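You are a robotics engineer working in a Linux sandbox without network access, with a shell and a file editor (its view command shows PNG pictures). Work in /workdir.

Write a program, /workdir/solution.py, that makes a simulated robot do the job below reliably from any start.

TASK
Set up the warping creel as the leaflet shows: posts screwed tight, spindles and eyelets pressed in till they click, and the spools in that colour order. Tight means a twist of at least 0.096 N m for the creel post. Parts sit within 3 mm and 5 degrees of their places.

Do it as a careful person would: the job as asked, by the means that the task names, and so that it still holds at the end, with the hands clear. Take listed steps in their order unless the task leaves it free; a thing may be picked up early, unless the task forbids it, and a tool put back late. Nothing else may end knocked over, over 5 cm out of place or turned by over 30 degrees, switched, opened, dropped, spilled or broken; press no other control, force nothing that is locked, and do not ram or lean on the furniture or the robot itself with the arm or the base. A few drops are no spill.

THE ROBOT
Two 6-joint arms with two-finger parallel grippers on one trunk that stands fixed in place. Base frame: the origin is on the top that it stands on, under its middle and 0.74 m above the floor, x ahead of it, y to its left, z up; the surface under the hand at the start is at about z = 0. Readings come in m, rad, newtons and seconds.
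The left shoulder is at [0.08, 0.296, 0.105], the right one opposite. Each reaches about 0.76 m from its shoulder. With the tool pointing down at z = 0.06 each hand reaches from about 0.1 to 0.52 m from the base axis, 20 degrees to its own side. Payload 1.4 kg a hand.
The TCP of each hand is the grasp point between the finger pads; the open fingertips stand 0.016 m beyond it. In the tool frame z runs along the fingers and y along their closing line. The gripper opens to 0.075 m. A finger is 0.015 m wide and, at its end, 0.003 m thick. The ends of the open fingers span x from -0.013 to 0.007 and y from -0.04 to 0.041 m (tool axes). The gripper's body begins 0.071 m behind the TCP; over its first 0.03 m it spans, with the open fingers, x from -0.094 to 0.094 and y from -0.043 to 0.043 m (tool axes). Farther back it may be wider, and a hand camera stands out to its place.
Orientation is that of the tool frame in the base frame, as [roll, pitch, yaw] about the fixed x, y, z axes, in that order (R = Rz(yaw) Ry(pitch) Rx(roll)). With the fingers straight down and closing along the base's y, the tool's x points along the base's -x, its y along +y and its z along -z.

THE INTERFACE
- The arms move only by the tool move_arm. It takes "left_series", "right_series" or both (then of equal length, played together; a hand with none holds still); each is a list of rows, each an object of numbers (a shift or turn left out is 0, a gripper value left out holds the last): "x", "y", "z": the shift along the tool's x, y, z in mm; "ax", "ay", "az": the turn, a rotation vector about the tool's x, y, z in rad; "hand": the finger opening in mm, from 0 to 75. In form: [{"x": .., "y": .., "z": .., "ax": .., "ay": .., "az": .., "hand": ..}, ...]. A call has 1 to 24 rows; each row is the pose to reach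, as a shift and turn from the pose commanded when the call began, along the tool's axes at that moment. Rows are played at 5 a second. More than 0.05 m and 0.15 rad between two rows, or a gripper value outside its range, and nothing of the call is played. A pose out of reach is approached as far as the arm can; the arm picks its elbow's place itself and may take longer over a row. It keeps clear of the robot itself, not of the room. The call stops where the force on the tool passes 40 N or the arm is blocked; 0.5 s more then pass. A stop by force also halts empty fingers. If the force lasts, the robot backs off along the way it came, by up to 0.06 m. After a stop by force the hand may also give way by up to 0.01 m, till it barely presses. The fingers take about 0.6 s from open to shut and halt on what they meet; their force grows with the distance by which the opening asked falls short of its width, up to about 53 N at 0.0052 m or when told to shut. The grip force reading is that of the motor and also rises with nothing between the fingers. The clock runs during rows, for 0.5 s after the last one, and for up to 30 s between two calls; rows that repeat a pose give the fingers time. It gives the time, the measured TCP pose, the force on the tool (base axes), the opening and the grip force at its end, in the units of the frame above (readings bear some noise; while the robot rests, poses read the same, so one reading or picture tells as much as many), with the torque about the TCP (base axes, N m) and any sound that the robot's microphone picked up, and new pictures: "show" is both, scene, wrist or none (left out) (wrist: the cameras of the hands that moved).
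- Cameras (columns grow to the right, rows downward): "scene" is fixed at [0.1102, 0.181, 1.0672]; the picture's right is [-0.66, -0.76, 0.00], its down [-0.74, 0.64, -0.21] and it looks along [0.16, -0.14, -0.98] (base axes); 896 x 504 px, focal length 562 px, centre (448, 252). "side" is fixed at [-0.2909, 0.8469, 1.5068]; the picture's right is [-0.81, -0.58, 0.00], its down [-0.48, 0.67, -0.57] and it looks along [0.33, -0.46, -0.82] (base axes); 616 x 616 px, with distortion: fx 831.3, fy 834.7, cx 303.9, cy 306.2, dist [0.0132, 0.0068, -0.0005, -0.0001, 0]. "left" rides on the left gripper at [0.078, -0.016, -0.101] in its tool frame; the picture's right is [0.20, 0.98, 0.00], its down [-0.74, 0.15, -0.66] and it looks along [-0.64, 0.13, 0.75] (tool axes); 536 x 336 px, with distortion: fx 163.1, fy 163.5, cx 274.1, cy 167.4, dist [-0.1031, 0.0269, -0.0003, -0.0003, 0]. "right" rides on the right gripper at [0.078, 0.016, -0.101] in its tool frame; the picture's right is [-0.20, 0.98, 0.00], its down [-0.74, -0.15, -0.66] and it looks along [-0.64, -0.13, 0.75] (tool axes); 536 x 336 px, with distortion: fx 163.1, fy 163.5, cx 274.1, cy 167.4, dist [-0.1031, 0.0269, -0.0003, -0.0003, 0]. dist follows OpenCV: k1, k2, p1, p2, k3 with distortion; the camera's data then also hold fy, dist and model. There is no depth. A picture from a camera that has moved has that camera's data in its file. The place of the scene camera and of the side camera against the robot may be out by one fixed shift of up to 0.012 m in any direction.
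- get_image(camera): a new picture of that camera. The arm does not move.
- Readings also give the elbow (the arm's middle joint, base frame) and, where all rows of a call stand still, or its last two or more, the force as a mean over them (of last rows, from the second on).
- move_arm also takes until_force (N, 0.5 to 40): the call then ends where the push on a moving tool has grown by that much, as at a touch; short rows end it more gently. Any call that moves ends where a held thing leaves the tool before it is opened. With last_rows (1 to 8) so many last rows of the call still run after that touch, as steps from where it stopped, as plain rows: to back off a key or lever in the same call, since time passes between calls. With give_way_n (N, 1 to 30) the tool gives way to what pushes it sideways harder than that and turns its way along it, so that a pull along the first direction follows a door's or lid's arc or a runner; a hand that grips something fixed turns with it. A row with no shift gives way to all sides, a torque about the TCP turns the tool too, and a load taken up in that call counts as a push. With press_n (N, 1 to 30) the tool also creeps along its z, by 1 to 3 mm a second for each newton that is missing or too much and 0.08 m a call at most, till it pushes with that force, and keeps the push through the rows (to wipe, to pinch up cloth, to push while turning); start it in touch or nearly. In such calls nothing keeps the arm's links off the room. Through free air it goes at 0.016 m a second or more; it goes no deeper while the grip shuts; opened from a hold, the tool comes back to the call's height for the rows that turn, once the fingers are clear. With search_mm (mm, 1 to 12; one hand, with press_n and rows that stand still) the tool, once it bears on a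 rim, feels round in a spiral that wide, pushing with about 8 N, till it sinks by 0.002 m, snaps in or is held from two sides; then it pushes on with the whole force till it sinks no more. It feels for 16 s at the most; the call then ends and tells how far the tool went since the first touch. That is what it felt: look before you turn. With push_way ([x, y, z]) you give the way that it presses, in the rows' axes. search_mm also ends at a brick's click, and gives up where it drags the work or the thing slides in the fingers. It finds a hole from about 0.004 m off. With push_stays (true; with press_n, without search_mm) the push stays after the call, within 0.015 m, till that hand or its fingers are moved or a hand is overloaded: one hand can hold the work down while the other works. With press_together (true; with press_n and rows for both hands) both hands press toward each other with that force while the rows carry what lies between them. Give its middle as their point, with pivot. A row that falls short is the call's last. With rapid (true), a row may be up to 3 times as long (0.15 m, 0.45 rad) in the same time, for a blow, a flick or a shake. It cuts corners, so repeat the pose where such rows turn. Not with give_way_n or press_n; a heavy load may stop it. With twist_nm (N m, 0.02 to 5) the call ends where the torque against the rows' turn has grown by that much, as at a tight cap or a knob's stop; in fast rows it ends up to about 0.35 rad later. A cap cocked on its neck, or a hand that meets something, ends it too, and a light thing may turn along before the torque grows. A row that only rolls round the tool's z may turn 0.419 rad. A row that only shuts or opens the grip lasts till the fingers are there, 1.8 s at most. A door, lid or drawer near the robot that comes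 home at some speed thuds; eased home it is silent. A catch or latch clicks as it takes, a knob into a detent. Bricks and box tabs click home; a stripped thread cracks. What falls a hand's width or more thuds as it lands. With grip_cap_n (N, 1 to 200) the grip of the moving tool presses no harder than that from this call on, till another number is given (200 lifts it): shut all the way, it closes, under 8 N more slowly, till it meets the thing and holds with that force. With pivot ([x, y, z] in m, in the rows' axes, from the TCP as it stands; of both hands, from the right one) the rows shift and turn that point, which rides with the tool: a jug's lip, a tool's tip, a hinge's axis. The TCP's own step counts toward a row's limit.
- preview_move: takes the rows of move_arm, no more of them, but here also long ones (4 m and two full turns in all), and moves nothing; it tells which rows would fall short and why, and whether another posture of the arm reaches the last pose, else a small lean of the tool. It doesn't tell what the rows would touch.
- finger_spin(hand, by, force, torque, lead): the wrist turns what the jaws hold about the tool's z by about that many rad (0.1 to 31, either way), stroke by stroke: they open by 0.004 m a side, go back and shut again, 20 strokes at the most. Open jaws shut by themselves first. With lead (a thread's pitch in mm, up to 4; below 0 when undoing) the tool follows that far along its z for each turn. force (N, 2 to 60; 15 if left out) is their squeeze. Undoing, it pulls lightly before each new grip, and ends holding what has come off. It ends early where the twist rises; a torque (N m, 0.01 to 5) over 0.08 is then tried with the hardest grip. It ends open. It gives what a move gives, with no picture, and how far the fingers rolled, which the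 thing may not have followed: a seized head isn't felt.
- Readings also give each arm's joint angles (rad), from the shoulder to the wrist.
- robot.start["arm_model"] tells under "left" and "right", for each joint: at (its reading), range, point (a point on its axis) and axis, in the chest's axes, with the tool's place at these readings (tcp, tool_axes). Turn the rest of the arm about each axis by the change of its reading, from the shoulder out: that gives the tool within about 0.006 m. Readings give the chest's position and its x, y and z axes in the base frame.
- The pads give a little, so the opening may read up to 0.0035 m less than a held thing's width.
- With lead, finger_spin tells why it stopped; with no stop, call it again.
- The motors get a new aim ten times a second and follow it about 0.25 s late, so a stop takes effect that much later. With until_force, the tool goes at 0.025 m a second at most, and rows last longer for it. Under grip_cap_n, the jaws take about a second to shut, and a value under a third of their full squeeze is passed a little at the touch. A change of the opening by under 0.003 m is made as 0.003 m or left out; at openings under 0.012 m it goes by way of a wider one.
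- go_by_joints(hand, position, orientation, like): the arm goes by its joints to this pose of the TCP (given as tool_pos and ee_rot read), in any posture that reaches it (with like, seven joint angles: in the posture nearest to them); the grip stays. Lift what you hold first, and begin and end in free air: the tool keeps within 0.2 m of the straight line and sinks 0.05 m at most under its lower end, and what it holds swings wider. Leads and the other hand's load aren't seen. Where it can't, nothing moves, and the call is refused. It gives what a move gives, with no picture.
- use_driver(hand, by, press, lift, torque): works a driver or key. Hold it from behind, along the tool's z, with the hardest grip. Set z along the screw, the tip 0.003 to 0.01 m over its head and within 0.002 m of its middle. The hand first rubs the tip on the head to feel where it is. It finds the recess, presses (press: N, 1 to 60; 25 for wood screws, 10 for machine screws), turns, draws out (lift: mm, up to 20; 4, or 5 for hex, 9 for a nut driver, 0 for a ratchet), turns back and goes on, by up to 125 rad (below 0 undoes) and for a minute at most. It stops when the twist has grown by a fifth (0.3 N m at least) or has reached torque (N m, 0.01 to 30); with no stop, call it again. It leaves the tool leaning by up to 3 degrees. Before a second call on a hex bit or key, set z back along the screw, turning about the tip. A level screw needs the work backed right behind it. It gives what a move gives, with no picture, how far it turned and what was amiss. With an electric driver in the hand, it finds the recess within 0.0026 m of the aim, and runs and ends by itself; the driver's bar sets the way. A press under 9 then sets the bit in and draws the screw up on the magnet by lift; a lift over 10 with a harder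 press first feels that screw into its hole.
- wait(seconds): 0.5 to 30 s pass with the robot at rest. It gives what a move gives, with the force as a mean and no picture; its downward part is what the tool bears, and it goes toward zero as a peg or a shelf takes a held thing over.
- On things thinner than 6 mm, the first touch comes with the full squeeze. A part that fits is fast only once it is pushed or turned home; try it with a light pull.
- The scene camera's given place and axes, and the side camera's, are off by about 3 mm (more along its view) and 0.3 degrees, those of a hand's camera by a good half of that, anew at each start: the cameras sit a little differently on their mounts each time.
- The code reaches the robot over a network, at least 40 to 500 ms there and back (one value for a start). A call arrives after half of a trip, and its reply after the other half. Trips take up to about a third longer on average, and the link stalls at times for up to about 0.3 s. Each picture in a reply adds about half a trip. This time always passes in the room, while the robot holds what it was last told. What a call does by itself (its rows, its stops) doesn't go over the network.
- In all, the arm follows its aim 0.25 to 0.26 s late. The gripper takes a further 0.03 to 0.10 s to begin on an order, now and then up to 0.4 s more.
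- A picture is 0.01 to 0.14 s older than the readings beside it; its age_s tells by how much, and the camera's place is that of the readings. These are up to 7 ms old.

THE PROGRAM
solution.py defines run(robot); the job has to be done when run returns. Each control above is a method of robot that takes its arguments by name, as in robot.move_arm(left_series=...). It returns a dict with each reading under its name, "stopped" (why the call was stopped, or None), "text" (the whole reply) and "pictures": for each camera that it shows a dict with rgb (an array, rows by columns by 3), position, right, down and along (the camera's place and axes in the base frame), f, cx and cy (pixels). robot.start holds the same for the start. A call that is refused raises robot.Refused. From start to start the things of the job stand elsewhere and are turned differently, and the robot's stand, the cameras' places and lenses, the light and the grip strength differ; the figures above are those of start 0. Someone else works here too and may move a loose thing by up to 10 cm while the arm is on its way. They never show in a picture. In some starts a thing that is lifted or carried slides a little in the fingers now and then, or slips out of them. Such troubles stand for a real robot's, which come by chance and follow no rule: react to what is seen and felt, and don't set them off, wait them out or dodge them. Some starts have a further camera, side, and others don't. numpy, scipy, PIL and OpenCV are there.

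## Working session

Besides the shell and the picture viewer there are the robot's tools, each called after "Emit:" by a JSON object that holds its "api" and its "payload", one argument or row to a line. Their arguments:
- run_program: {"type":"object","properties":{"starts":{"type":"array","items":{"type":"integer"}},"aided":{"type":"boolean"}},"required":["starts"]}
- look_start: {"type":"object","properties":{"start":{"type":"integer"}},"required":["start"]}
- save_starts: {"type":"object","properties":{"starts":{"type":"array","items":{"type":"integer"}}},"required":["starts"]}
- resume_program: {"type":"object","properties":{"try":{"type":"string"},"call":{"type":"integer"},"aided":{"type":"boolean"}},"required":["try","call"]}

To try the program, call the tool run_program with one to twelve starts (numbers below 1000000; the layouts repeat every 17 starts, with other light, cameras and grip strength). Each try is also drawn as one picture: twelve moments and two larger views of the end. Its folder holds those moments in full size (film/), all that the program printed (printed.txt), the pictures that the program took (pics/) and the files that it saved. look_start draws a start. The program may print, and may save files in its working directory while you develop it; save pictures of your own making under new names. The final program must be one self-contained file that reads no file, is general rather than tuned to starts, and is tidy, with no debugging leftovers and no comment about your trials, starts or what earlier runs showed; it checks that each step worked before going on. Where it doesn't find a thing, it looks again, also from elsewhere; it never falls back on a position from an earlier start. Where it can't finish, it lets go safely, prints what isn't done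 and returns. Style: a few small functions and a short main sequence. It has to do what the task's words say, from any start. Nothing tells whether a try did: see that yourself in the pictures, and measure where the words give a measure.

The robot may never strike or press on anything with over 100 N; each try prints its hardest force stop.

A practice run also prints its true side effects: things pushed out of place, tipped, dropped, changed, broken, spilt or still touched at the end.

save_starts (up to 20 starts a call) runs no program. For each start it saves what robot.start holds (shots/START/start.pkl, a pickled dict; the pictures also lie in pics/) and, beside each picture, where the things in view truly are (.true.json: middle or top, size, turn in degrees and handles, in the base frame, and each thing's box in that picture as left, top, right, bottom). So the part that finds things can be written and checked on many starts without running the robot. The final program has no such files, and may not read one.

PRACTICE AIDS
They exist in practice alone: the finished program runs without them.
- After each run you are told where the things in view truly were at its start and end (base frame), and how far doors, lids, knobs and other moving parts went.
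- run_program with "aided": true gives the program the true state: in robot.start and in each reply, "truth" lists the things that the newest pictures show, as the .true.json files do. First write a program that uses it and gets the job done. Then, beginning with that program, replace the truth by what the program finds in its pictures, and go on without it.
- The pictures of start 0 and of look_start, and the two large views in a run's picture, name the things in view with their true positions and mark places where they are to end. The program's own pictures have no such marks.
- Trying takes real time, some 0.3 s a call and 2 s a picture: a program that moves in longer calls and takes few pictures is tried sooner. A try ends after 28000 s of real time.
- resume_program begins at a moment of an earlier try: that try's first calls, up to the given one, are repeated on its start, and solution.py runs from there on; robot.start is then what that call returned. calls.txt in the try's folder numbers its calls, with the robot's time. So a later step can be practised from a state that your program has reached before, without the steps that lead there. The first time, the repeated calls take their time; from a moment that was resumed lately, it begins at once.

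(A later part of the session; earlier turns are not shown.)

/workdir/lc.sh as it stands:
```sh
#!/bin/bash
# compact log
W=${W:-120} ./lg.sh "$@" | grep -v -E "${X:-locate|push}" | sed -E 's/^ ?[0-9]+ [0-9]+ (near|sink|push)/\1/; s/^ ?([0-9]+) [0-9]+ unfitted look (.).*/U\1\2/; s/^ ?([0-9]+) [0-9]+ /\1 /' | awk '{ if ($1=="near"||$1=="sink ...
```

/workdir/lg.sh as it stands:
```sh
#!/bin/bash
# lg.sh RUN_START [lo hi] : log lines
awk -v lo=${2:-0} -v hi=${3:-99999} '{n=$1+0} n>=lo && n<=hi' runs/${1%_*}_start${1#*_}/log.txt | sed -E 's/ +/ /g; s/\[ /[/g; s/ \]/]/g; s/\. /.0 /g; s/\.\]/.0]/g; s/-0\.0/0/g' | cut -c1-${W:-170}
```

Emit:
{"api": "run_program", "payload": {
  "starts": [84,85,86,87,89,90,91,92,93,94,95,96],
  "aided": true
}}

```text
start 84: the program ran to its end; ended at 2281 s after 865 calls; force stops 0; side effects: none; picture: runs/036_start84/film.png
truly, at the start (base frame, m): warp spool middle [0.412, -0.155, 0.044], turned -90.0 degrees; warp spool middle [0.329, -0.038, 0.044], turned -96.0 degrees; warp spool middle [0.431, -0.057, 0.044], turned 71.0 degrees; warp spool middle [0.317, -0.155, 0.044], turned -90.0 degrees; guide rail middle [0.359, 0.566, 0.018], turned -174.0 degrees; creel spindle middle [0.371, 0.374, 0.011], turned -94.0 degrees; creel spindle middle [0.348, 0.635, 0.011], turned 61.0 degrees; creel spindle middle [0.494, 0.481, 0.017], turned -93.0 degrees; creel spindle middle [0.197, 0.389, 0.017], turned -37.0 degrees; creel post middle [0.402, 0.44, 0.104], turned -90.0 degrees; creel post middle [0.402, 0.51, 0.104], turned -90.0 degrees; guide eyelet middle [0.27, -0.15, 0.017], turned 69.0 degrees; guide eyelet middle [0.3, -0.086, 0.018], turned 76.0 degrees; guide eyelet middle [0.329, -0.195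, 0.017], turned 99.0 degrees; guide eyelet middle [0.231, 0.016, 0.01], turned -3.0 degrees; towel middle [0.461, -0.362, 0.02], its own corners [[0.515, -0.448, 0.001], [0.51, -0.35, 0.001], [0.422, -0.295, 0.001], [0.394, -0.366, 0.001]], 17% lying open
truly, at the end (base frame, m): warp spool middle [0.337, 0.299, 0.075], turned -6.0 degrees; warp spool middle [0.337, 0.232, 0.075], turned -18.0 degrees; warp spool middle [0.335, 0.166, 0.075], turned 13.0 degrees; warp spool middle [0.334, 0.102, 0.075], turned -101.0 degrees; guide rail middle [0.336, 0.2, 0.193], turned 89.0 degrees; creel spindle middle [0.338, 0.299, 0.072], turned 105.0 degrees; creel spindle middle [0.335, 0.167, 0.072], turned 166.0 degrees; creel spindle middle [0.337, 0.233, 0.072], turned -153.0 degrees; creel spindle middle [0.334, 0.101, 0.072], turned 131.0 degrees; creel post middle [0.339, 0.342, 0.109], turned -94.0 degrees; creel post middle [0.333, 0.058, 0.109], turned 165.0 degrees; guide eyelet middle [0.336, 0.167, 0.202], turned -49.0 degrees; guide eyelet middle [0.337, 0.233, 0.202], turned 165.0 degrees; guide eyelet middle [0.334, 0.101, 0.202], turned 164.0 degrees; guide eyelet middle [0.338, 0.299, 0.202], turned -170.0 degrees; spindle board middle [0.357, 0.51, 0.014], turned -90.0 degrees

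start 85: the program ran to its end; ended at 2153 s after 1033 calls; force stops 0; side effects: none; picture: runs/036_start85/film.png
truly, at the start (base frame, m): warp spool middle [0.43, -0.31, 0.044], turned 59.0 degrees; warp spool middle [0.343, -0.199, 0.044], turned 158.0 degrees; warp spool middle [0.435, -0.202, 0.044], turned -52.0 degrees; warp spool middle [0.293, -0.294, 0.044], turned -45.0 degrees; guide rail middle [0.357, 0.426, 0.018], turned 0.0 degrees; creel spindle middle [0.152, 0.308, 0.011], turned 86.0 degrees; creel spindle middle [0.508, 0.374, 0.019], turned -67.0 degrees; creel spindle middle [0.198, 0.225, 0.011], turned -96.0 degrees; creel spindle middle [0.148, 0.362, 0.011], turned 86.0 degrees; creel post middle [0.402, 0.29, 0.104], turned -90.0 degrees; creel post middle [0.402, 0.36, 0.104], turned -90.0 degrees; guide eyelet middle [0.217, -0.13, 0.01], turned 179.0 degrees; guide eyelet middle [0.306, -0.354, 0.018], turned 89.0 degrees; guide eyelet middle [0.229, -0.366, 0.022], turned 147.0 degrees; guide eyelet middle [0.153, -0.209, 0.009], turned 77.0 degrees; spool board middle [0.337, -0.26, 0.013], turned -90.0 degrees
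truly, at the end (base frame, m): warp spool middle [0.339, 0.148, 0.075], turned 102.0 degrees; warp spool middle [0.336, 0.083, 0.075], turned -113.0 degrees; warp spool middle [0.334, 0.018, 0.075], turned 70.0 degrees; warp spool middle [0.331, -0.048, 0.075], turned -73.0 degrees; guide rail middle [0.336, 0.05, 0.193], turned -92.0 degrees; creel spindle middle [0.339, 0.149, 0.072], turned 72.0 degrees; creel spindle middle [0.337, 0.083, 0.072], turned 160.0 degrees; creel spindle middle [0.332, -0.049, 0.072], turned 93.0 degrees; creel spindle middle [0.334, 0.017, 0.072], turned -111.0 degrees; creel post middle [0.341, 0.192, 0.109], turned -111.0 degrees; creel post middle [0.33, -0.092, 0.109], turned -110.0 degrees; guide eyelet middle [0.337, 0.083, 0.202], turned 174.0 degrees; guide eyelet middle [0.332, -0.049, 0.202], turned -93.0 degrees; guide eyelet middle [0.334, 0.017, 0.202], turned 89.0 degrees; guide eyelet middle [0.34, 0.149, 0.202], turned 40.0 degrees; spindle board middle [0.357, 0.36, 0.014], turned -90.0 degrees

start 86: the program ran to its end; ended at 2300 s after 976 calls; force stops 0; side effects: none; picture: runs/036_start86/film.png
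truly, at the start (base frame, m): warp spool middle [0.343, -0.179, 0.044], turned 102.0 degrees; warp spool middle [0.293, -0.036, 0.044], turned 129.0 degrees; warp spool middle [0.418, 0.044, 0.036], turned -88.0 degrees; warp spool middle [0.267, -0.155, 0.044], turned -90.0 degrees; guide rail middle [0.307, 0.576, 0.018], turned 0.0 degrees; creel spindle middle [0.401, 0.505, 0.019], turned -44.0 degrees; creel spindle middle [0.095, 0.441, 0.011], turned 98.0 degrees; creel spindle middle [0.308, 0.641, 0.016], turned 54.0 degrees; creel spindle middle [0.43, 0.35, 0.011], turned -58.0 degrees; creel post middle [0.352, 0.44, 0.104], turned -90.0 degrees; creel post middle [0.352, 0.51, 0.104], turned -90.0 degrees; guide eyelet middle [0.215, -0.042, 0.018], turned 70.0 degrees; guide eyelet middle [0.182, -0.087, 0.025], turned -90.0 degrees; guide eyelet middle [0.218, -0.082, 0.018], turned -156.0 degrees; guide eyelet middle [0.177, -0.011, 0.02], turned -34.0 degrees; towel middle [0.411, -0.362, 0.02], its own corners [[0.465, -0.448, 0.001], [0.46, -0.35, 0.001], [0.372, -0.295, 0.001], [0.344, -0.366, 0.001]], 17% lying open
truly, at the end (base frame, m): warp spool middle [0.292, 0.299, 0.075], turned -167.0 degrees; warp spool middle [0.292, 0.232, 0.075], turned 40.0 degrees; warp spool middle [0.292, 0.166, 0.075], turned -99.0 degrees; warp spool middle [0.291, 0.1, 0.075], turned -157.0 degrees; guide rail middle [0.293, 0.201, 0.193], turned 90.0 degrees; creel spindle middle [0.291, 0.102, 0.072], turned -171.0 degrees; creel spindle middle [0.293, 0.3, 0.072], turned -129.0 degrees; creel spindle middle [0.292, 0.234, 0.072], turned -169.0 degrees; creel spindle middle [0.292, 0.168, 0.072], turned 69.0 degrees; creel post middle [0.291,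 0.059, 0.109], turned -179.0 degrees; creel post middle [0.293, 0.343, 0.109], turned -121.0 degrees; guide eyelet middle [0.292, 0.168, 0.202], turned -73.0 degrees; guide eyelet middle [0.293, 0.3, 0.202], turned 79.0 degrees; guide eyelet middle [0.293, 0.234, 0.202], turned 165.0 degrees; guide eyelet middle [0.292, 0.102, 0.202], turned -58.0 degrees; spindle board middle [0.307, 0.51, 0.014], turned -90.0 degrees

start 87: the program ran to its end; ended at 2314 s after 953 calls; force stops 0; side effects: none; picture: runs/036_start87/film.png
truly, at the start (base frame, m): warp spool middle [0.429, -0.241, 0.044], turned 36.0 degrees; warp spool middle [0.456, -0.009, 0.036], turned 11.0 degrees; warp spool middle [0.412, -0.115, 0.044], turned -90.0 degrees; warp spool middle [0.342, -0.16, 0.044], turned -71.0 degrees; guide rail middle [0.357, 0.526, 0.018], turned 0.0 degrees; creel spindle middle [0.286, 0.63, 0.011], turned -119.0 degrees; creel spindle middle [0.199, 0.349, 0.018], turned -142.0 degrees; creel spindle middle [0.377, 0.592, 0.016], turned 22.0 degrees; creel spindle middle [0.435, 0.595, 0.011], turned 71.0 degrees; creel post middle [0.402, 0.39, 0.104], turned -90.0 degrees; creel post middle [0.402, 0.46, 0.104], turned -90.0 degrees; guide eyelet middle [0.209, -0.035, 0.01], turned -1.0 degrees; guide eyelet middle [0.293, -0.1, 0.018], turned -21.0 degrees; guide eyelet middle [0.232, -0.183, 0.025], turned -90.0 degrees; guide eyelet middle [0.265, -0.249, 0.018], turned 73.0 degrees; spindle board middle [0.357, 0.46, 0.014], turned -90.0 degrees
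truly, at the end (base frame, m): warp spool middle [0.339, 0.248, 0.075], turned 91.0 degrees; warp spool middle [0.338, 0.181, 0.075], turned 39.0 degrees; warp spool middle [0.336, 0.115, 0.075], turned -112.0 degrees; warp spool middle [0.336, 0.048, 0.075], turned -143.0 degrees; guide rail middle [0.338, 0.148, 0.193], turned -91.0 degrees; creel spindle middle [0.336, 0.05, 0.072], turned 147.0 degrees; creel spindle middle [0.339, 0.248, 0.072], turned -153.0 degrees; creel spindle middle [0.337, 0.116, 0.072], turned 29.0 degrees; creel spindle middle [0.338, 0.182, 0.072], turned 141.0 degrees; creel post middle [0.339, 0.291, 0.109], turned -88.0 degrees; creel post middle [0.335, 0.007, 0.109], turned -175.0 degrees; guide eyelet middle [0.339, 0.247, 0.202], turned -159.0 degrees; guide eyelet middle [0.337, 0.115, 0.202], turned 168.0 degrees; guide eyelet middle [0.338, 0.181, 0.202], turned -102.0 degrees; guide eyelet middle [0.337, 0.049, 0.202], turned 179.0 degrees; spindle board middle [0.357, 0.46, 0.014], turned -90.0 degrees

start 89: the program ran to its end; ended at 1919 s after 878 calls; force stops 0; side effects: none; picture: runs/036_start89/film.png
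truly, at the start (base frame, m): warp spool middle [0.365, -0.194, 0.044], turned -86.0 degrees; warp spool middle [0.277, -0.078, 0.044], turned -19.0 degrees; warp spool middle [0.378, -0.106, 0.044], turned 17.0 degrees; warp spool middle [0.269, -0.237, 0.044], turned 79.0 degrees; guide rail middle [0.307, 0.526, 0.018], turned 0.0 degrees; creel spindle middle [0.267, 0.581, 0.017], turned 72.0 degrees; creel spindle middle [0.429, 0.456, 0.02], turned -45.0 degrees; creel spindle middle [0.156, 0.407, 0.02], turned 34.0 degrees; creel spindle middle [0.262, 0.46, 0.067], turned -90.0 degrees; creel post middle [0.352, 0.39, 0.104], turned -90.0 degrees; creel post middle [0.352, 0.46, 0.104], turned -90.0 degrees; guide eyelet middle [0.347, -0.224, 0.017], turned 105.0 degrees; guide eyelet middle [0.322, -0.217, 0.017], turned -5.0 degrees; guide eyelet middle [0.247, -0.175, 0.018], turned -114.0 degrees; guide eyelet middle [0.294, -0.151, 0.018], turned 174.0 degrees; towel middle [0.411, -0.412, 0.02], its own corners [[0.465, -0.498, 0.001], [0.46, -0.4, 0.001], [0.372, -0.345, 0.001], [0.344, -0.416, 0.001]], 17% lying open
truly, at the end (base frame, m): warp spool middle [0.288, 0.249, 0.075], turned -11.0 degrees; warp spool middle [0.287, 0.184, 0.075], turned -89.0 degrees; warp spool middle [0.286, 0.117, 0.075], turned -34.0 degrees; warp spool middle [0.285, 0.05, 0.075], turned 42.0 degrees; guide rail middle [0.287, 0.149, 0.193], turned -91.0 degrees; creel spindle middle [0.287, 0.183, 0.072], turned -160.0 degrees; creel spindle middle [0.288, 0.249, 0.072], turned -128.0 degrees; creel spindle middle [0.286, 0.117, 0.072], turned -134.0 degrees; creel spindle middle [0.285, 0.051, 0.072], turned -97.0 degrees; creel post middle [0.289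, 0.292, 0.109], turned -102.0 degrees; creel post middle [0.285, 0.008, 0.109], turned 120.0 degrees; guide eyelet middle [0.285, 0.05, 0.202], turned -12.0 degrees; guide eyelet middle [0.286, 0.116, 0.202], turned 169.0 degrees; guide eyelet middle [0.289, 0.248, 0.202], turned -162.0 degrees; guide eyelet middle [0.288, 0.182, 0.202], turned -175.0 degrees; spindle board middle [0.307, 0.46, 0.014], turned -90.0 degrees

start 90: the program ran to its end; ended at 2003 s after 884 calls; force stops 0; side effects: none; picture: runs/036_start90/film.png
truly, at the start (base frame, m): warp spool middle [0.389, -0.055, 0.044], turned 18.0 degrees; warp spool middle [0.454, 0.14, 0.036], turned -70.0 degrees; warp spool middle [0.442, 0.043, 0.044], turned 124.0 degrees; warp spool middle [0.299, -0.077, 0.044], turned 76.0 degrees; guide rail middle [0.357, 0.676, 0.018], turned 0.0 degrees; creel spindle middle [0.185, 0.636, 0.017], turned 113.0 degrees; creel spindle middle [0.458, 0.589, 0.019], turned -37.0 degrees; creel spindle middle [0.28, 0.732, 0.017], turned 123.0 degrees; creel spindle middle [0.234, 0.483, 0.011], turned -59.0 degrees; creel post middle [0.402, 0.54, 0.104], turned -90.0 degrees; creel post middle [0.402, 0.61, 0.104], turned -90.0 degrees; guide eyelet middle [0.229, 0.11, 0.01], turned -166.0 degrees; guide eyelet middle [0.272, 0.117, 0.01], turned 159.0 degrees; guide eyelet middle [0.289, 0.037, 0.018], turned 79.0 degrees; guide eyelet middle [0.328, -0.012, 0.018], turned 76.0 degrees; creel base middle [0.337, 0.3, 0.017], turned -90.0 degrees
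truly, at the end (base frame, m): warp spool middle [0.338, 0.399, 0.075], turned 125.0 degrees; warp spool middle [0.338, 0.333, 0.075], turned -28.0 degrees; warp spool middle [0.338, 0.266, 0.075], turned 104.0 degrees; warp spool middle [0.339, 0.199, 0.075], turned 36.0 degrees; guide rail middle [0.339, 0.299, 0.193], turned -90.0 degrees; creel spindle middle [0.339, 0.266, 0.072], turned 141.0 degrees; creel spindle middle [0.339, 0.2, 0.072], turned -168.0 degrees; creel spindle middle [0.338, 0.332, 0.072], turned -150.0 degrees; creel spindle middle [0.338, 0.398, 0.072], turned -152.0 degrees; creel post middle [0.337, 0.441, 0.109], turned -119.0 degrees; creel post middle [0.34, 0.157, 0.109], turned -128.0 degrees; guide eyelet middle [0.339, 0.266, 0.202], turned 135.0 degrees; guide eyelet middle [0.338, 0.398, 0.202], turned -96.0 degrees; guide eyelet middle [0.338, 0.332, 0.202], turned 169.0 degrees; guide eyelet middle [0.339, 0.2, 0.202], turned 165.0 degrees; creel base middle [0.339, 0.299, 0.017], turned -90.0 degrees

start 91: the program ran to its end; ended at 2171 s after 937 calls; force stops 0; side effects: none; picture: runs/036_start91/film.png
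truly, at the start (base frame, m): warp spool middle [0.401, 0.001, 0.044], turned -87.0 degrees; warp spool middle [0.464, 0.229, 0.036], turned 173.0 degrees; warp spool middle [0.313, 0.113, 0.044], turned -124.0 degrees; warp spool middle [0.324, 0.015, 0.044], turned -70.0 degrees; guide rail middle [0.357, 0.726, 0.018], turned 0.0 degrees; creel spindle middle [0.209, 0.531, 0.011], turned -105.0 degrees; creel spindle middle [0.466, 0.611, 0.019], turned 132.0 degrees; creel spindle middle [0.436, 0.54, 0.017], turned -59.0 degrees; creel spindle middle [0.179, 0.662, 0.016], turned 150.0 degrees; creel post middle [0.402, 0.59, 0.104], turned -90.0 degrees; creel post middle [0.402, 0.66, 0.104], turned -90.0 degrees; guide eyelet middle [0.208, 0.147, 0.022], turned 148.0 degrees; guide eyelet middle [0.326, -0.043, 0.018], turned -42.0 degrees; guide eyelet middle [0.221, -0.031, 0.025], turned -57.0 degrees; guide eyelet middle [0.254, 0.035, 0.018], turned 154.0 degrees; creel base middle [0.337, 0.35, 0.017], turned -90.0 degrees
truly, at the end (base frame, m): warp spool middle [0.337, 0.448, 0.075], turned 126.0 degrees; warp spool middle [0.338, 0.383, 0.075], turned -162.0 degrees; warp spool middle [0.34, 0.317, 0.075], turned -69.0 degrees; warp spool middle [0.34, 0.25, 0.075], turned -146.0 degrees; guide rail middle [0.339, 0.349, 0.193], turned 91.0 degrees; creel spindle middle [0.338, 0.448, 0.072], turned -66.0 degrees; creel spindle middle [0.34, 0.25, 0.072], turned 117.0 degrees; creel spindle middle [0.339, 0.316, 0.072], turned -48.0 degrees; creel spindle middle [0.339, 0.382, 0.072], turned 116.0 degrees; creel post middle [0.337, 0.491, 0.109], turned -147.0 degrees; creel post middle [0.34, 0.207, 0.109], turned -148.0 degrees; guide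 eyelet middle [0.34, 0.25, 0.202], turned -102.0 degrees; guide eyelet middle [0.339, 0.382, 0.202], turned -99.0 degrees; guide eyelet middle [0.338, 0.448, 0.202], turned -51.0 degrees; guide eyelet middle [0.34, 0.316, 0.202], turned 161.0 degrees; creel base middle [0.339, 0.349, 0.017], turned -89.0 degrees

start 92: the program ran to its end; ended at 1919 s after 881 calls; force stops 0; side effects: none; picture: runs/036_start92/film.png
truly, at the start (base frame, m): warp spool middle [0.373, -0.139, 0.044], turned 20.0 degrees; warp spool middle [0.317, -0.061, 0.044], turned -101.0 degrees; warp spool middle [0.395, -0.032, 0.044], turned -116.0 degrees; warp spool middle [0.267, -0.155, 0.044], turned -90.0 degrees; guide rail middle [0.307, 0.576, 0.018], turned 0.0 degrees; creel spindle middle [0.4, 0.53, 0.019], turned 144.0 degrees; creel spindle middle [0.271, 0.375, 0.011], turned -88.0 degrees; creel spindle middle [0.394, 0.445, 0.021], turned 128.0 degrees; creel spindle middle [0.328, 0.636, 0.016], turned 77.0 degrees; creel post middle [0.352, 0.44, 0.104], turned -90.0 degrees; creel post middle [0.352, 0.51, 0.104], turned -90.0 degrees; guide eyelet middle [0.22, -0.141, 0.018], turned -42.0 degrees; guide eyelet middle [0.245, -0.05, 0.018], turned 8.0 degrees; guide eyelet middle [0.238, -0.208, 0.018], turned 105.0 degrees; guide eyelet middle [0.343, -0.2, 0.017], turned 74.0 degrees; towel middle [0.411, -0.362, 0.02], its own corners [[0.465, -0.448, 0.001], [0.46, -0.35, 0.001], [0.372, -0.295, 0.001], [0.344, -0.366, 0.001]], 17% lying open
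truly, at the end (base frame, m): warp spool middle [0.288, 0.3, 0.075], turned 107.0 degrees; warp spool middle [0.287, 0.233, 0.075], turned 178.0 degrees; warp spool middle [0.288, 0.167, 0.075], turned 170.0 degrees; warp spool middle [0.288, 0.101, 0.075], turned -95.0 degrees; guide rail middle [0.289, 0.2, 0.193], turned -90.0 degrees; creel spindle middle [0.289, 0.101, 0.072], turned -168.0 degrees; creel spindle middle [0.288, 0.299, 0.072], turned -42.0 degrees; creel spindle middle [0.289, 0.167, 0.072], turned 179.0 degrees; creel spindle middle [0.289, 0.233, 0.072], turned -171.0 degrees; creel post middle [0.288, 0.342, 0.109], turned -88.0 degrees; creel post middle [0.289, 0.058, 0.109], turned -172.0 degrees; guide eyelet middle [0.289, 0.233, 0.202], turned 153.0 degrees; guide eyelet middle [0.289, 0.299, 0.202], turned -46.0 degrees; guide eyelet middle [0.289, 0.167, 0.202], turned -50.0 degrees; guide eyelet middle [0.289, 0.101, 0.202], turned -150.0 degrees; spindle board middle [0.307, 0.51, 0.014], turned -90.0 degrees

start 93: the program ran to its end; ended at 1858 s after 873 calls; force stops 0; side effects: none; picture: runs/036_start93/film.png
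truly, at the start (base frame, m): warp spool middle [0.42, -0.308, 0.044], turned -177.0 degrees; warp spool middle [0.317, -0.215, 0.044], turned -90.0 degrees; warp spool middle [0.412, -0.215, 0.044], turned -90.0 degrees; warp spool middle [0.346, -0.291, 0.044], turned 156.0 degrees; guide rail middle [0.357, 0.426, 0.018], turned 0.0 degrees; creel spindle middle [0.178, 0.269, 0.017], turned -139.0 degrees; creel spindle middle [0.426, 0.489, 0.016], turned 63.0 degrees; creel spindle middle [0.329, 0.23, 0.011], turned -81.0 degrees; creel spindle middle [0.312, 0.36, 0.067], turned -90.0 degrees; creel post middle [0.402, 0.29, 0.104], turned -90.0 degrees; creel post middle [0.402, 0.36, 0.104], turned -90.0 degrees; guide eyelet middle [0.31, -0.362, 0.018], turned 147.0 degrees; guide eyelet middle [0.269, -0.223, 0.018], turned -95.0 degrees; guide eyelet middle [0.289, -0.283, 0.017], turned -13.0 degrees; guide eyelet middle [0.3, -0.168, 0.017], turned -10.0 degrees; spool board middle [0.337, -0.26, 0.013], turned -90.0 degrees
truly, at the end (base frame, m): warp spool middle [0.341, 0.15, 0.075], turned -108.0 degrees; warp spool middle [0.338, 0.084, 0.075], turned -22.0 degrees; warp spool middle [0.338, 0.016, 0.075], turned 0.0 degrees; warp spool middle [0.337, -0.048, 0.075], turned 152.0 degrees; guide rail middle [0.339, 0.051, 0.193], turned -91.0 degrees; creel spindle middle [0.34, 0.149, 0.072], turned 65.0 degrees; creel spindle middle [0.338, 0.017, 0.072], turned 108.0 degrees; creel spindle middle [0.339, 0.083, 0.072], turned 56.0 degrees; creel spindle middle [0.337, -0.049, 0.072], turned -45.0 degrees; creel post middle [0.337, -0.092, 0.109], turned 165.0 degrees; creel post middle [0.341, 0.192, 0.109], turned -97.0 degrees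; guide eyelet middle [0.338, -0.048, 0.202], turned -170.0 degrees; guide eyelet middle [0.341, 0.15, 0.202], turned -151.0 degrees; guide eyelet middle [0.339, 0.018, 0.202], turned -161.0 degrees; guide eyelet middle [0.34, 0.084, 0.202], turned 168.0 degrees; spindle board middle [0.357, 0.36, 0.014], turned -90.0 degrees

start 94: the program ran to its end; ended at 1952 s after 891 calls; force stops 0; side effects: none; picture: runs/036_start94/film.png
truly, at the start (base frame, m): warp spool middle [0.44, -0.236, 0.044], turned 49.0 degrees; warp spool middle [0.334, -0.202, 0.044], turned -90.0 degrees; warp spool middle [0.454, -0.074, 0.036], turned 141.0 degrees; warp spool middle [0.317, -0.338, 0.044], turned 44.0 degrees; guide rail middle [0.357, 0.426, 0.018], turned 0.0 degrees; creel spindle middle [0.396, 0.234, 0.016], turned -105.0 degrees; creel spindle middle [0.226, 0.222, 0.018], turned -62.0 degrees; creel spindle middle [0.322, 0.534, 0.011], turned -123.0 degrees; creel spindle middle [0.309, 0.229, 0.011], turned -98.0 degrees; creel post middle [0.402, 0.29, 0.104], turned -90.0 degrees; creel post middle [0.402, 0.36, 0.104], turned -90.0 degrees; guide eyelet middle [0.385, -0.302, 0.018], turned -31.0 degrees; guide eyelet middle [0.267, -0.18, 0.018], turned 86.0 degrees; guide eyelet middle [0.275, -0.278, 0.018], turned 122.0 degrees; guide eyelet middle [0.226, -0.325, 0.025], turned -91.0 degrees; spindle board middle [0.357, 0.36, 0.014], turned -90.0 degrees
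truly, at the end (base frame, m): warp spool middle [0.338, 0.148, 0.075], turned 150.0 degrees; warp spool middle [0.336, 0.084, 0.075], turned -47.0 degrees; warp spool middle [0.334, 0.016, 0.075], turned 131.0 degrees; warp spool middle [0.333, -0.05, 0.075], turned 78.0 degrees; guide rail middle [0.336, 0.05, 0.193], turned -92.0 degrees; creel spindle middle [0.333, -0.049, 0.072], turned 118.0 degrees; creel spindle middle [0.337, 0.083, 0.072], turned 160.0 degrees; creel spindle middle [0.335, 0.017, 0.072], turned -107.0 degrees; creel spindle middle [0.339, 0.149, 0.072], turned 144.0 degrees; creel post middle [0.34, 0.192, 0.109], turned -57.0 degrees; creel post middle [0.331, -0.092, 0.109], turned 109.0 degrees; guide eyelet middle [0.332, -0.049, 0.202], turned 160.0 degrees; guide eyelet middle [0.334, 0.017, 0.202], turned 161.0 degrees; guide eyelet middle [0.337, 0.083, 0.202], turned -161.0 degrees; guide eyelet middle [0.339, 0.149, 0.202], turned 24.0 degrees; spindle board middle [0.357, 0.36, 0.014], turned -90.0 degrees

start 95: the program ran to its end; ended at 2347 s after 1112 calls; force stops 0; side effects: none; picture: runs/036_start95/film.png
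truly, at the start (base frame, m): warp spool middle [0.287, -0.081, 0.044], turned 3.0 degrees; warp spool middle [0.217, 0.035, 0.044], turned -90.0 degrees; warp spool middle [0.31, 0.064, 0.044], turned 31.0 degrees; warp spool middle [0.206, -0.054, 0.044], turned -168.0 degrees; guide rail middle [0.257, 0.676, 0.018], turned 0.0 degrees; creel spindle middle [0.202, 0.827, 0.011], turned -151.0 degrees; creel spindle middle [0.216, 0.725, 0.016], turned 32.0 degrees; creel spindle middle [0.119, 0.475, 0.015], turned -33.0 degrees; creel spindle middle [0.365, 0.49, 0.017], turned -49.0 degrees; creel post middle [0.302, 0.54, 0.104], turned -90.0 degrees; creel post middle [0.302, 0.61, 0.104], turned -90.0 degrees; guide eyelet middle [0.177, 0.089, 0.019], turned -120.0 degrees; guide eyelet middle [0.168, 0.041, 0.017], turned -31.0 degrees; guide eyelet middle [0.312, 0.003, 0.018], turned -26.0 degrees; guide eyelet middle [0.144, -0.109, 0.02], turned 85.0 degrees; towel middle [0.361, -0.262, 0.02], its own corners [[0.415, -0.348, 0.001], [0.41, -0.25, 0.001], [0.322, -0.195, 0.001], [0.294, -0.266, 0.001]], 17% lying open
truly, at the end (base frame, m): warp spool middle [0.234, 0.398, 0.075], turned 108.0 degrees; warp spool middle [0.237, 0.331, 0.075], turned 33.0 degrees; warp spool middle [0.239, 0.266, 0.075], turned -11.0 degrees; warp spool middle [0.243, 0.2, 0.075], turned -93.0 degrees; guide rail middle [0.238, 0.297, 0.193], turned -88.0 degrees; creel spindle middle [0.234, 0.397, 0.072], turned 76.0 degrees; creel spindle middle [0.242, 0.199, 0.072], turned 82.0 degrees; creel spindle middle [0.24, 0.265, 0.072], turned -160.0 degrees; creel spindle middle [0.237, 0.331, 0.072], turned -38.0 degrees; creel post middle [0.244, 0.156,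 0.109], turned -174.0 degrees; guide eyelet middle [0.237, 0.33, 0.202], turned -131.0 degrees; guide eyelet middle [0.234, 0.396, 0.202], turned -122.0 degrees; guide eyelet middle [0.243, 0.198, 0.202], turned 121.0 degrees; guide eyelet middle [0.24, 0.264, 0.202], turned 17.0 degrees; creel base middle [0.238, 0.298, 0.017], turned -88.0 degrees; spindle board middle [0.262, 0.617, 0.014], turned -84.0 degrees

start 96: the program ran to its end; ended at 2465 s after 950 calls; force stops 0; side effects: none; picture: runs/036_start96/film.png
truly, at the start (base frame, m): warp spool middle [0.392, -0.24, 0.044], turned -73.0 degrees; warp spool middle [0.354, -0.119, 0.044], turned -149.0 degrees; warp spool middle [0.469, 0.013, 0.036], turned 168.0 degrees; warp spool middle [0.442, -0.146, 0.044], turned 20.0 degrees; guide rail middle [0.357, 0.526, 0.018], turned 0.0 degrees; creel spindle middle [0.221, 0.345, 0.017], turned -36.0 degrees; creel spindle middle [0.199, 0.425, 0.021], turned -79.0 degrees; creel spindle middle [0.461, 0.332, 0.016], turned -4.0 degrees; creel spindle middle [0.382, 0.586, 0.016], turned 78.0 degrees; creel post middle [0.402, 0.39, 0.104], turned -90.0 degrees; creel post middle [0.402, 0.46, 0.104], turned -90.0 degrees; guide eyelet middle [0.28, -0.123, 0.017], turned 144.0 degrees; guide eyelet middle [0.295, -0.028, 0.009], turned 92.0 degrees; guide eyelet middle [0.271, -0.187, 0.018], turned 92.0 degrees; guide eyelet middle [0.239, -0.034, 0.01], turned 178.0 degrees; towel middle [0.461, -0.412, 0.02], its own corners [[0.515, -0.498, 0.001], [0.51, -0.4, 0.001], [0.422, -0.345, 0.001], [0.394, -0.416, 0.001]], 17% lying open
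truly, at the end (base frame, m): warp spool middle [0.339, 0.249, 0.075], turned 15.0 degrees; warp spool middle [0.338, 0.182, 0.075], turned 180.0 degrees; warp spool middle [0.339, 0.116, 0.075], turned 149.0 degrees; warp spool middle [0.339, 0.05, 0.075], turned -19.0 degrees; guide rail middle [0.339, 0.15, 0.193], turned -90.0 degrees; creel spindle middle [0.339, 0.249, 0.072], turned -145.0 degrees; creel spindle middle [0.34, 0.051, 0.072], turned 136.0 degrees; creel spindle middle [0.34, 0.117, 0.072], turned 21.0 degrees; creel spindle middle [0.339, 0.183, 0.072], turned -152.0 degrees; creel post middle [0.339, 0.292, 0.109], turned -143.0 degrees; creel post middle [0.34, 0.008, 0.109], turned -140.0 degrees; guide eyelet middle [0.339, 0.117, 0.202], turned 167.0 degrees; guide eyelet middle [0.339, 0.183, 0.202], turned -161.0 degrees; guide eyelet middle [0.339, 0.051, 0.202], turned -148.0 degrees; guide eyelet middle [0.338, 0.249, 0.202], turned -175.0 degrees; spindle board middle [0.358, 0.46, 0.014], turned -90.0 degrees
```

```bash
cd /workdir; for d in runs/036_start*; do echo "== $d $(grep -c snap $d/log.txt) snaps; $(tail -1 $d/log.txt)"; grep -E "SNAG|lost|rescued|Trace|!!" $d/log.txt | grep -v "heard: snap" | cut -c1-140; cat $d/printed.txt; done
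```

```text
== runs/036_start84 8 snaps;  865 2281 end cpu 286
 292  847 SNAG something is in the way of the fingers 
 404 1102    rescued [('base', array([42.6,  9.6]), array([40.4, 19.6]))]
== runs/036_start85 8 snaps; 1033 2153 end cpu 338
 258  636    !! ["left hand out of reach, approached as far as the arm can: row 4 (row 4: the arm would meet the robot's body; short by 0.00
 258  636 SNAG the hand stopped short of the spindle 
 275  670    rescued [('base', array([33. ,  5.8]), array([32.6, 16. ]))]
 286  689    rescued [('base', array([21.7,  2.2]), array([20.4, 13.3])), ('spindle', array([45.7,  2.7]), array([45.7,  2.7]))]
 349  810 SNAG the fingers missed the spindle 
 424  955    !! ["left hand out of reach, approached as far as the arm can: row 3 (row 3: the arm would meet the robot's body; short by 0.00
 424  955 SNAG the hand stopped short of the spindle 
 770 1618    rescued [('base', array([43.2, 10.7]), array([42.2, 23.4]))]
 772 1622    rescued [('base', array([44. , 10.9]), array([46.4, 23.1]))]
 867 1841    rescued [('base', array([16.7,  1.7]), array([15. , 10.7]))]
== runs/036_start86 8 snaps;  976 2300 end cpu 400
 771 1738 SNAG the eyelet cannot be grasped 
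 775 1753 SNAG the eyelet cannot be grasped 
 779 1768 SNAG the eyelet cannot be grasped 
 795 1814 SNAG the fingers do not get round the eyelet 
 811 1860    rescued [('spool board', array([138.1,  25.6]), array([135.2, 101.1])), ('eyelet', array([17.1,  2.2]), array([17.1,  2.3]))]
 813 1866 SNAG the fingers do not get round the eyelet 
 832 1916 SNAG the fingers do not get round the eyelet 
 850 1961 SNAG the fingers do not get round the eyelet 
 869 2019 SNAG the fingers do not get round the eyelet 
 889 2076 SNAG the fingers do not get round the eyelet 
 907 2130 SNAG the fingers do not get round the eyelet 
 928 2191 SNAG the fingers do not get round the eyelet 
 932 2205    rescued [('spool board', array([147.3,  34.6]), array([140.7, 111.7])), ('eyelet', array([17.9,  3.1]), array([18. ,  8.8]))]
== runs/036_start87 8 snaps;  953 2314 end cpu 285
 417 1064    rescued [('spindle', array([32.4,  7.5]), array([27.1, 17. ]))]
 496 1236    lost blue -4.4982481633911595
== runs/036_start89 8 snaps;  878 1919 end cpu 262
 125  363    lost spindle -23.595441924535162
 125  363    lost spindle -12.147989224770328
 486 1096    rescued [('spindle board', array([20.9,  3.4]), array([19.1, 16.1])), ('rail', array([35.2,  5.7]), array([35.5,  4.8]))]
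== runs/036_start90 8 snaps;  884 2003 end cpu 300
 125  353    lost spindle -5.944461399543478
 345  866    rescued [('spool board', array([15. ,  1.7]), array([16.8, 11.3])), ('spindle', array([25.4,  3.3]), array([25.4,  5.7]))]
 425  996    lost yellow -4.015117971552861
 455 1075    rescued [('base', array([90.8, 23.3]), array([86.3, 35.2]))]
== runs/036_start91 8 snaps;  937 2171 end cpu 308
 131  386    lost spindle -6.792502494882485
 881 2060    rescued [('base', array([29.5,  6.2]), array([28.6, 16.5]))]
 925 2151 SNAG the eyelet did not click 
== runs/036_start92 8 snaps;  881 1919 end cpu 252
 249  649    rescued [('base', array([64. , 12.1]), array([63.4, 30.5]))]
 478 1076    rescued [('blue', array([20.2,  2.5]), array([19.5, 12.1]))]
 642 1428    rescued [('base', array([24.3,  4.4]), array([21.7, 14.4]))]
 763 1701    rescued [('base', array([36.5,  7.3]), array([35.8, 13.8])), ('label', array([9.9, 0.7]), array([7.9, 6.9])), ('rail', array([1
 811 1786    rescued [('base', array([21. ,  3.5]), array([20.2, 10.3])), ('label', array([19.6,  1.7]), array([19., 16.])), ('rail', array(
== runs/036_start93 8 snaps;  873 1858 end cpu 266
 375  869    rescued [('base', array([17.3,  3. ]), array([17.5, 10.7]))]
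 443  978    rescued [('base', array([48.5,  7.5]), array([48.7,  7.5])), ('post', array([50.1,  5.7]), array([47.3, 25.2]))]
== runs/036_start94 8 snaps;  891 1951 end cpu 289
 498 1121    rescued [('blue', array([30.6,  3.8]), array([46.9, 22.1]))]
 741 1630    rescued [('base', array([23. ,  4.9]), array([22.4, 17.1]))]
 842 1837    rescued [('base', array([44.1, 10.7]), array([43.3, 20.3]))]
 852 1865    rescued [('base', array([23.8,  5. ]), array([23.8, 14. ]))]
== runs/036_start95 8 snaps; 1112 2347 end cpu 342
 384  934    !! ["left hand out of reach, approached as far as the arm can: row 1 (row 1: the arm would meet the robot's body; short by 0.00
 390  946    !! ["left hand out of reach, approached as far as the arm can: row 1 (row 1: the arm would meet the robot's body; short by 0.01
 392  948    !! ["left hand out of reach, approached as far as the arm can: row 1 (row 1: the arm would meet the robot's body; short by 0.01
 394  950    !! ["left hand out of reach, approached as far as the arm can: row 1 (row 1: the arm would meet the robot's body; short by 0.01
 396  952    !! ["left hand out of reach, approached as far as the arm can: row 1 (row 1: the arm would meet the robot's body; short by 0.01
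 398  954    !! ["left hand out of reach, approached as far as the arm can: row 1 (row 1: the arm would meet the robot's body; short by 0.01
 400  956    !! ["left hand out of reach, approached as far as the arm can: row 1 (row 1: the arm would meet the robot's body; short by 0.01
 402  958    !! ["left hand out of reach, approached as far as the arm can: row 1 (row 1: the arm would meet the robot's body; short by 0.01
 404  961    !! ["left hand out of reach, approached as far as the arm can: row 1 (row 1: the arm would meet the robot's body; short by 0.01
 406  963    !! ["left hand out of reach, approached as far as the arm can: row 1 (row 1: the arm would meet the robot's body; short by 0.01
 408  965    !! ["left hand out of reach, approached as far as the arm can: row 1 (row 1: the arm would meet the robot's body; short by 0.01
 410  967    !! ["left hand out of reach, approached as far as the arm can: row 1 (row 1: the arm would meet the robot's body; short by 0.01
 412  969    !! ["left hand out of reach, approached as far as the arm can: row 1 (row 1: the arm would meet the robot's body; short by 0.02
 414  971    !! ["left hand out of reach, approached as far as the arm can: row 1 (row 1: the arm would meet the robot's body; short by 0.01
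 416  973    !! ["left hand out of reach, approached as far as the arm can: row 1 (row 1: the arm would meet the robot's body; short by 0.01
 418  975    !! ["left hand out of reach, approached as far as the arm can: row 1 (row 1: the arm would meet the robot's body; short by 0.01
 418  975 SNAG there is no way to press the spindle 
 421  978    !! ["left hand out of reach, approached as far as the arm can: row 1 (row 1: the arm would meet the robot's body; short by 0.00
 423  981    !! ["left hand out of reach, approached as far as the arm can: row 1 (row 1: the arm would meet the robot's body; short by 0.01
 425  983    !! ["left hand out of reach, approached as far as the arm can: row 1 (row 1: the arm would meet the robot's body; short by 0.01
 427  985    !! ["left hand out of reach, approached as far as the arm can: row 1 (row 1: the arm would meet the robot's body; short by 0.02
 429  987    !! ["left hand out of reach, approached as far as the arm can: row 1 (row 1: the arm would meet the robot's body; short by 0.01
 431  989    !! ["left hand out of reach, approached as far as the arm can: row 1 (row 1: the arm would meet the robot's body; short by 0.01
 433  991    !! ["left hand out of reach, approached as far as the arm can: row 1 (row 1: the arm would meet the robot's body; short by 0.01
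 435  993    !! ["left hand out of reach, approached as far as the arm can: row 1 (row 1: the arm would meet the robot's body; short by 0.01
 437  996    !! ["left hand out of reach, approached as far as the arm can: row 1 (row 1: the arm would meet the robot's body; short by 0.01
 439  998    !! ["left hand out of reach, approached as far as the arm can: row 1 (row 1: the arm would meet the robot's body; short by 0.01
 441 1000    !! ["left hand out of reach, approached as far as the arm can: row 1 (row 1: the arm would meet the robot's body; short by 0.01
 443 1002    !! ["left hand out of reach, approached as far as the arm can: row 1 (row 1: the arm would meet the robot's body; short by 0.01
 445 1004    !! ["left hand out of reach, approached as far as the arm can: row 1 (row 1: the arm would meet the robot's body; short by 0.01
 447 1007    !! ["left hand out of reach, approached as far as the arm can: row 1 (row 1: the arm would meet the robot's body; short by 0.01
 449 1009    !! ["left hand out of reach, approached as far as the arm can: row 1 (row 1: the arm would meet the robot's body; short by 0.02
 451 1011    !! ["left hand out of reach, approached as far as the arm can: row 1 (row 1: the arm would meet the robot's body; short by 0.01
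 451 1011 SNAG there is no way to press the spindle 
 481 1061    rescued [('spindle board', array([84.6, 14.2]), array([88.5, 51.4])), ('rail', array([136.8,  11.2]), array([136.8,  12. ]))]
 482 1065 SNAG the tray came up with the spindle 
 482 1065    lost rail -9.267602335516743
 696 1486    rescued [('red', array([25.3,  2.7]), array([23.6, 15.5]))]
 904 1919    rescued [('base', array([35.3,  7.3]), array([33.4, 17. ])), ('post', array([19.3,  2.3]), array([19.2, 10.3])), ('blue', array
 981 2087    rescued [('base', array([21.4,  3.9]), array([20.5, 14.8]))]
== runs/036_start96 8 snaps;  950 2464 end cpu 304
 263  779    rescued [('red', array([7.8, 0.1]), array([7.8, 0.1])), ('spindle', array([30.2,  5.7]), array([26.6, 17.1])), ('spindle', arra
 297  853    lost spindle -7.0641057160617375
```

```bash
cd /workdir; export OMP_NUM_THREADS=1; X=zzz C=200 ./lc.sh 036_86 765 950 | cut -c1-170
```

```text
766 CHECKPOINT 13 cpu 229
771 locate eyelet [177.9 -17.1 18.3] [-1.0 0.1 0] 15 0.38
771 SNAG the eyelet cannot be grasped 
775 locate eyelet [177.8 -15.2 20.7] [-1.0 0.2 0.3] 17 0.42
775 SNAG the eyelet cannot be grasped 
779 locate eyelet [179.0 -15.4 17.8] [-0.9 0.4 0] 17 0.45
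779 SNAG the eyelet cannot be grasped 
783 locate eyelet [176.8 -15.5 21.1] [-0.9 0.3 0.3] 19 0.51
783 eyelet [178.5 -16.4 20.0] right merit 2.2 [-11.4 0.0 8.4 0.0 105.0 0.0] 
788 reached [-2.0 1.9 5.9] [-0.9 8.7 5.8]
791 reached [-0.4 2.3 5.8] [-1.3 7.7 6.5]
794 reached [-1.0 2.3 6.2] [-1.7 6.2 5.5]
795 SNAG the fingers do not get round the eyelet 
799 locate eyelet [178.4 -14.1 17.5] [-1.0 0.2 0] 18 0.45
799 eyelet [177.7 -16.0 19.3] left merit 2.6 [-11.2 0.0 10.4 0.0 115.0 0.0] 
806 reached [0.2 -1.3 6.0] [-2.4 4.5 5.4]
809 reached [1.5 -5.3 5.7] [-0.9 1.5 6.3]
811 rescued [('spool board', array([138.1, 25.6]), array([135.2, 101.1])), ('eyelet', array([17.1, 2.2]), array([1
812 reached [-0.3 -4.6 4.7] [-0.9 -0.1 3.2]
813 SNAG the fingers do not get round the eyelet 
822 locate eyelet [179.5 -24.7 20.8] [-1.0 0.3 0] 20 0.53
822 eyelet [180.0 -25.7 19.5] right merit 1.1 [8.0 0.0 16.6 0 -120.0 0] 
825 reached [7.6 0.0 13.7] [1.8 0.7 8.5]
828 reached [6.4 0.5 13.6] [2.2 1.6 11.5]
831 reached [6.1 1.3 13.6] [2.2 5.0 12.8]
832 SNAG the fingers do not get round the eyelet 
838 locate eyelet [179.7 -24.3 19.5] [-1.0 0.2 0] 21 0.47
838 eyelet [180.1 -25.4 18.4] right merit 0.9 [-11.4 0.0 8.4 0.0 105.0 0.0] 
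843 reached [8.0 -0.1 10.0] [1.9 0.8 5.2]
846 reached [4.8 -0.5 10.2] [2.0 0.9 5.8]
849 reached [6.6 0.4 10.8] [2.1 4.3 7.4]
850 SNAG the fingers do not get round the eyelet 
854 locate eyelet [181.9 -24.0 19.0] [-1.0 0.2 0.0] 16 0.39
854 eyelet [180.9 -25.3 19.8] left merit 4.1 [-11.4 0.0 8.4 0.0 105.0 0.0] 
862 reached [0.8 1.2 5.1] [-1.0 3.7 5.6]
865 reached [1.4 -0.4 4.7] [0.5 1.8 7.2]
868 reached [1.5 0.2 5.0] [1.1 2.8 7.8]
869 SNAG the fingers do not get round the eyelet 
878 locate eyelet [181.3 -24.5 19.1] [-0.9 0.2 0.3] 19 0.44
878 eyelet [183.5 -25.7 20.0] right merit 1.4 [-11.4 0.0 8.4 0.0 105.0 0.0] 
882 reached [7.9 0.5 10.5] [2.5 0.1 6.7]
885 reached [9.4 0.3 11.8] [1.8 2.6 8.4]
888 reached [11.4 0.5 11.7] [2.2 0.3 9.5]
889 SNAG the fingers do not get round the eyelet 
893 locate eyelet [181.5 -25.0 17.7] [-1.0 0.1 0.1] 16 0.39
893 eyelet [183.5 -26.8 21.5] left merit 0.5 [11.0 0.0 9.5 0 -90.0 0] rest
900 reached [1.1 0.3 5.7] [0.4 2.4 4.1]
903 reached [2.2 2.5 5.6] [2.3 2.3 7.8]
906 reached [0.9 -0.2 5.5] [1.4 3.3 7.9]
907 SNAG the fingers do not get round the eyelet 
915 locate eyelet [182.4 -25.8 21.5] [-0.9 0.3 0.3] 19 0.44
915 eyelet [183.7 -26.3 20.8] left merit -0.9 [10.3 0.0 11.4 0 -100.0 0] rest
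921 reached [0.2 3.3 5.9] [-0.9 7.1 8.4]
924 reached [1.7 -2.4 5.4] [1.9 4.6 6.2]
927 reached [-0.5 -2.9 5.0] [-0.1 2.9 6.7]
928 SNAG the fingers do not get round the eyelet 
932 rescued [('spool board', array([147.3, 34.6]), array([140.7, 111.7])), ('eyelet', array([17.9, 3.1]), array([1
934 locate eyelet [181.8 -32.5 19.6] [-0.9 0.3 0.0] 19 0.59
934 eyelet [182.2 -33.4 18.6] right merit 1.9 [-11.4 0.0 8.4 0.0 105.0 0.0] 
938 reached [-1.1 3.1 2.7] [-1.4 3.0 2.6]
941 reached [0.4 3.1 -1.0] [-0.7 2.2 2.7]
942 gripped 17.5 [0.4 1.4 -2.2 -0.7 0.1 -0.1]
948 hover 0 0 [1.5 -3.1 35.6] in hand [5.6 -0.1 8.5 0.0 -106.5 0]
949 hook [-9.6 3.4] -1.2
950 hook [-9.4 2.2] -0.8
```

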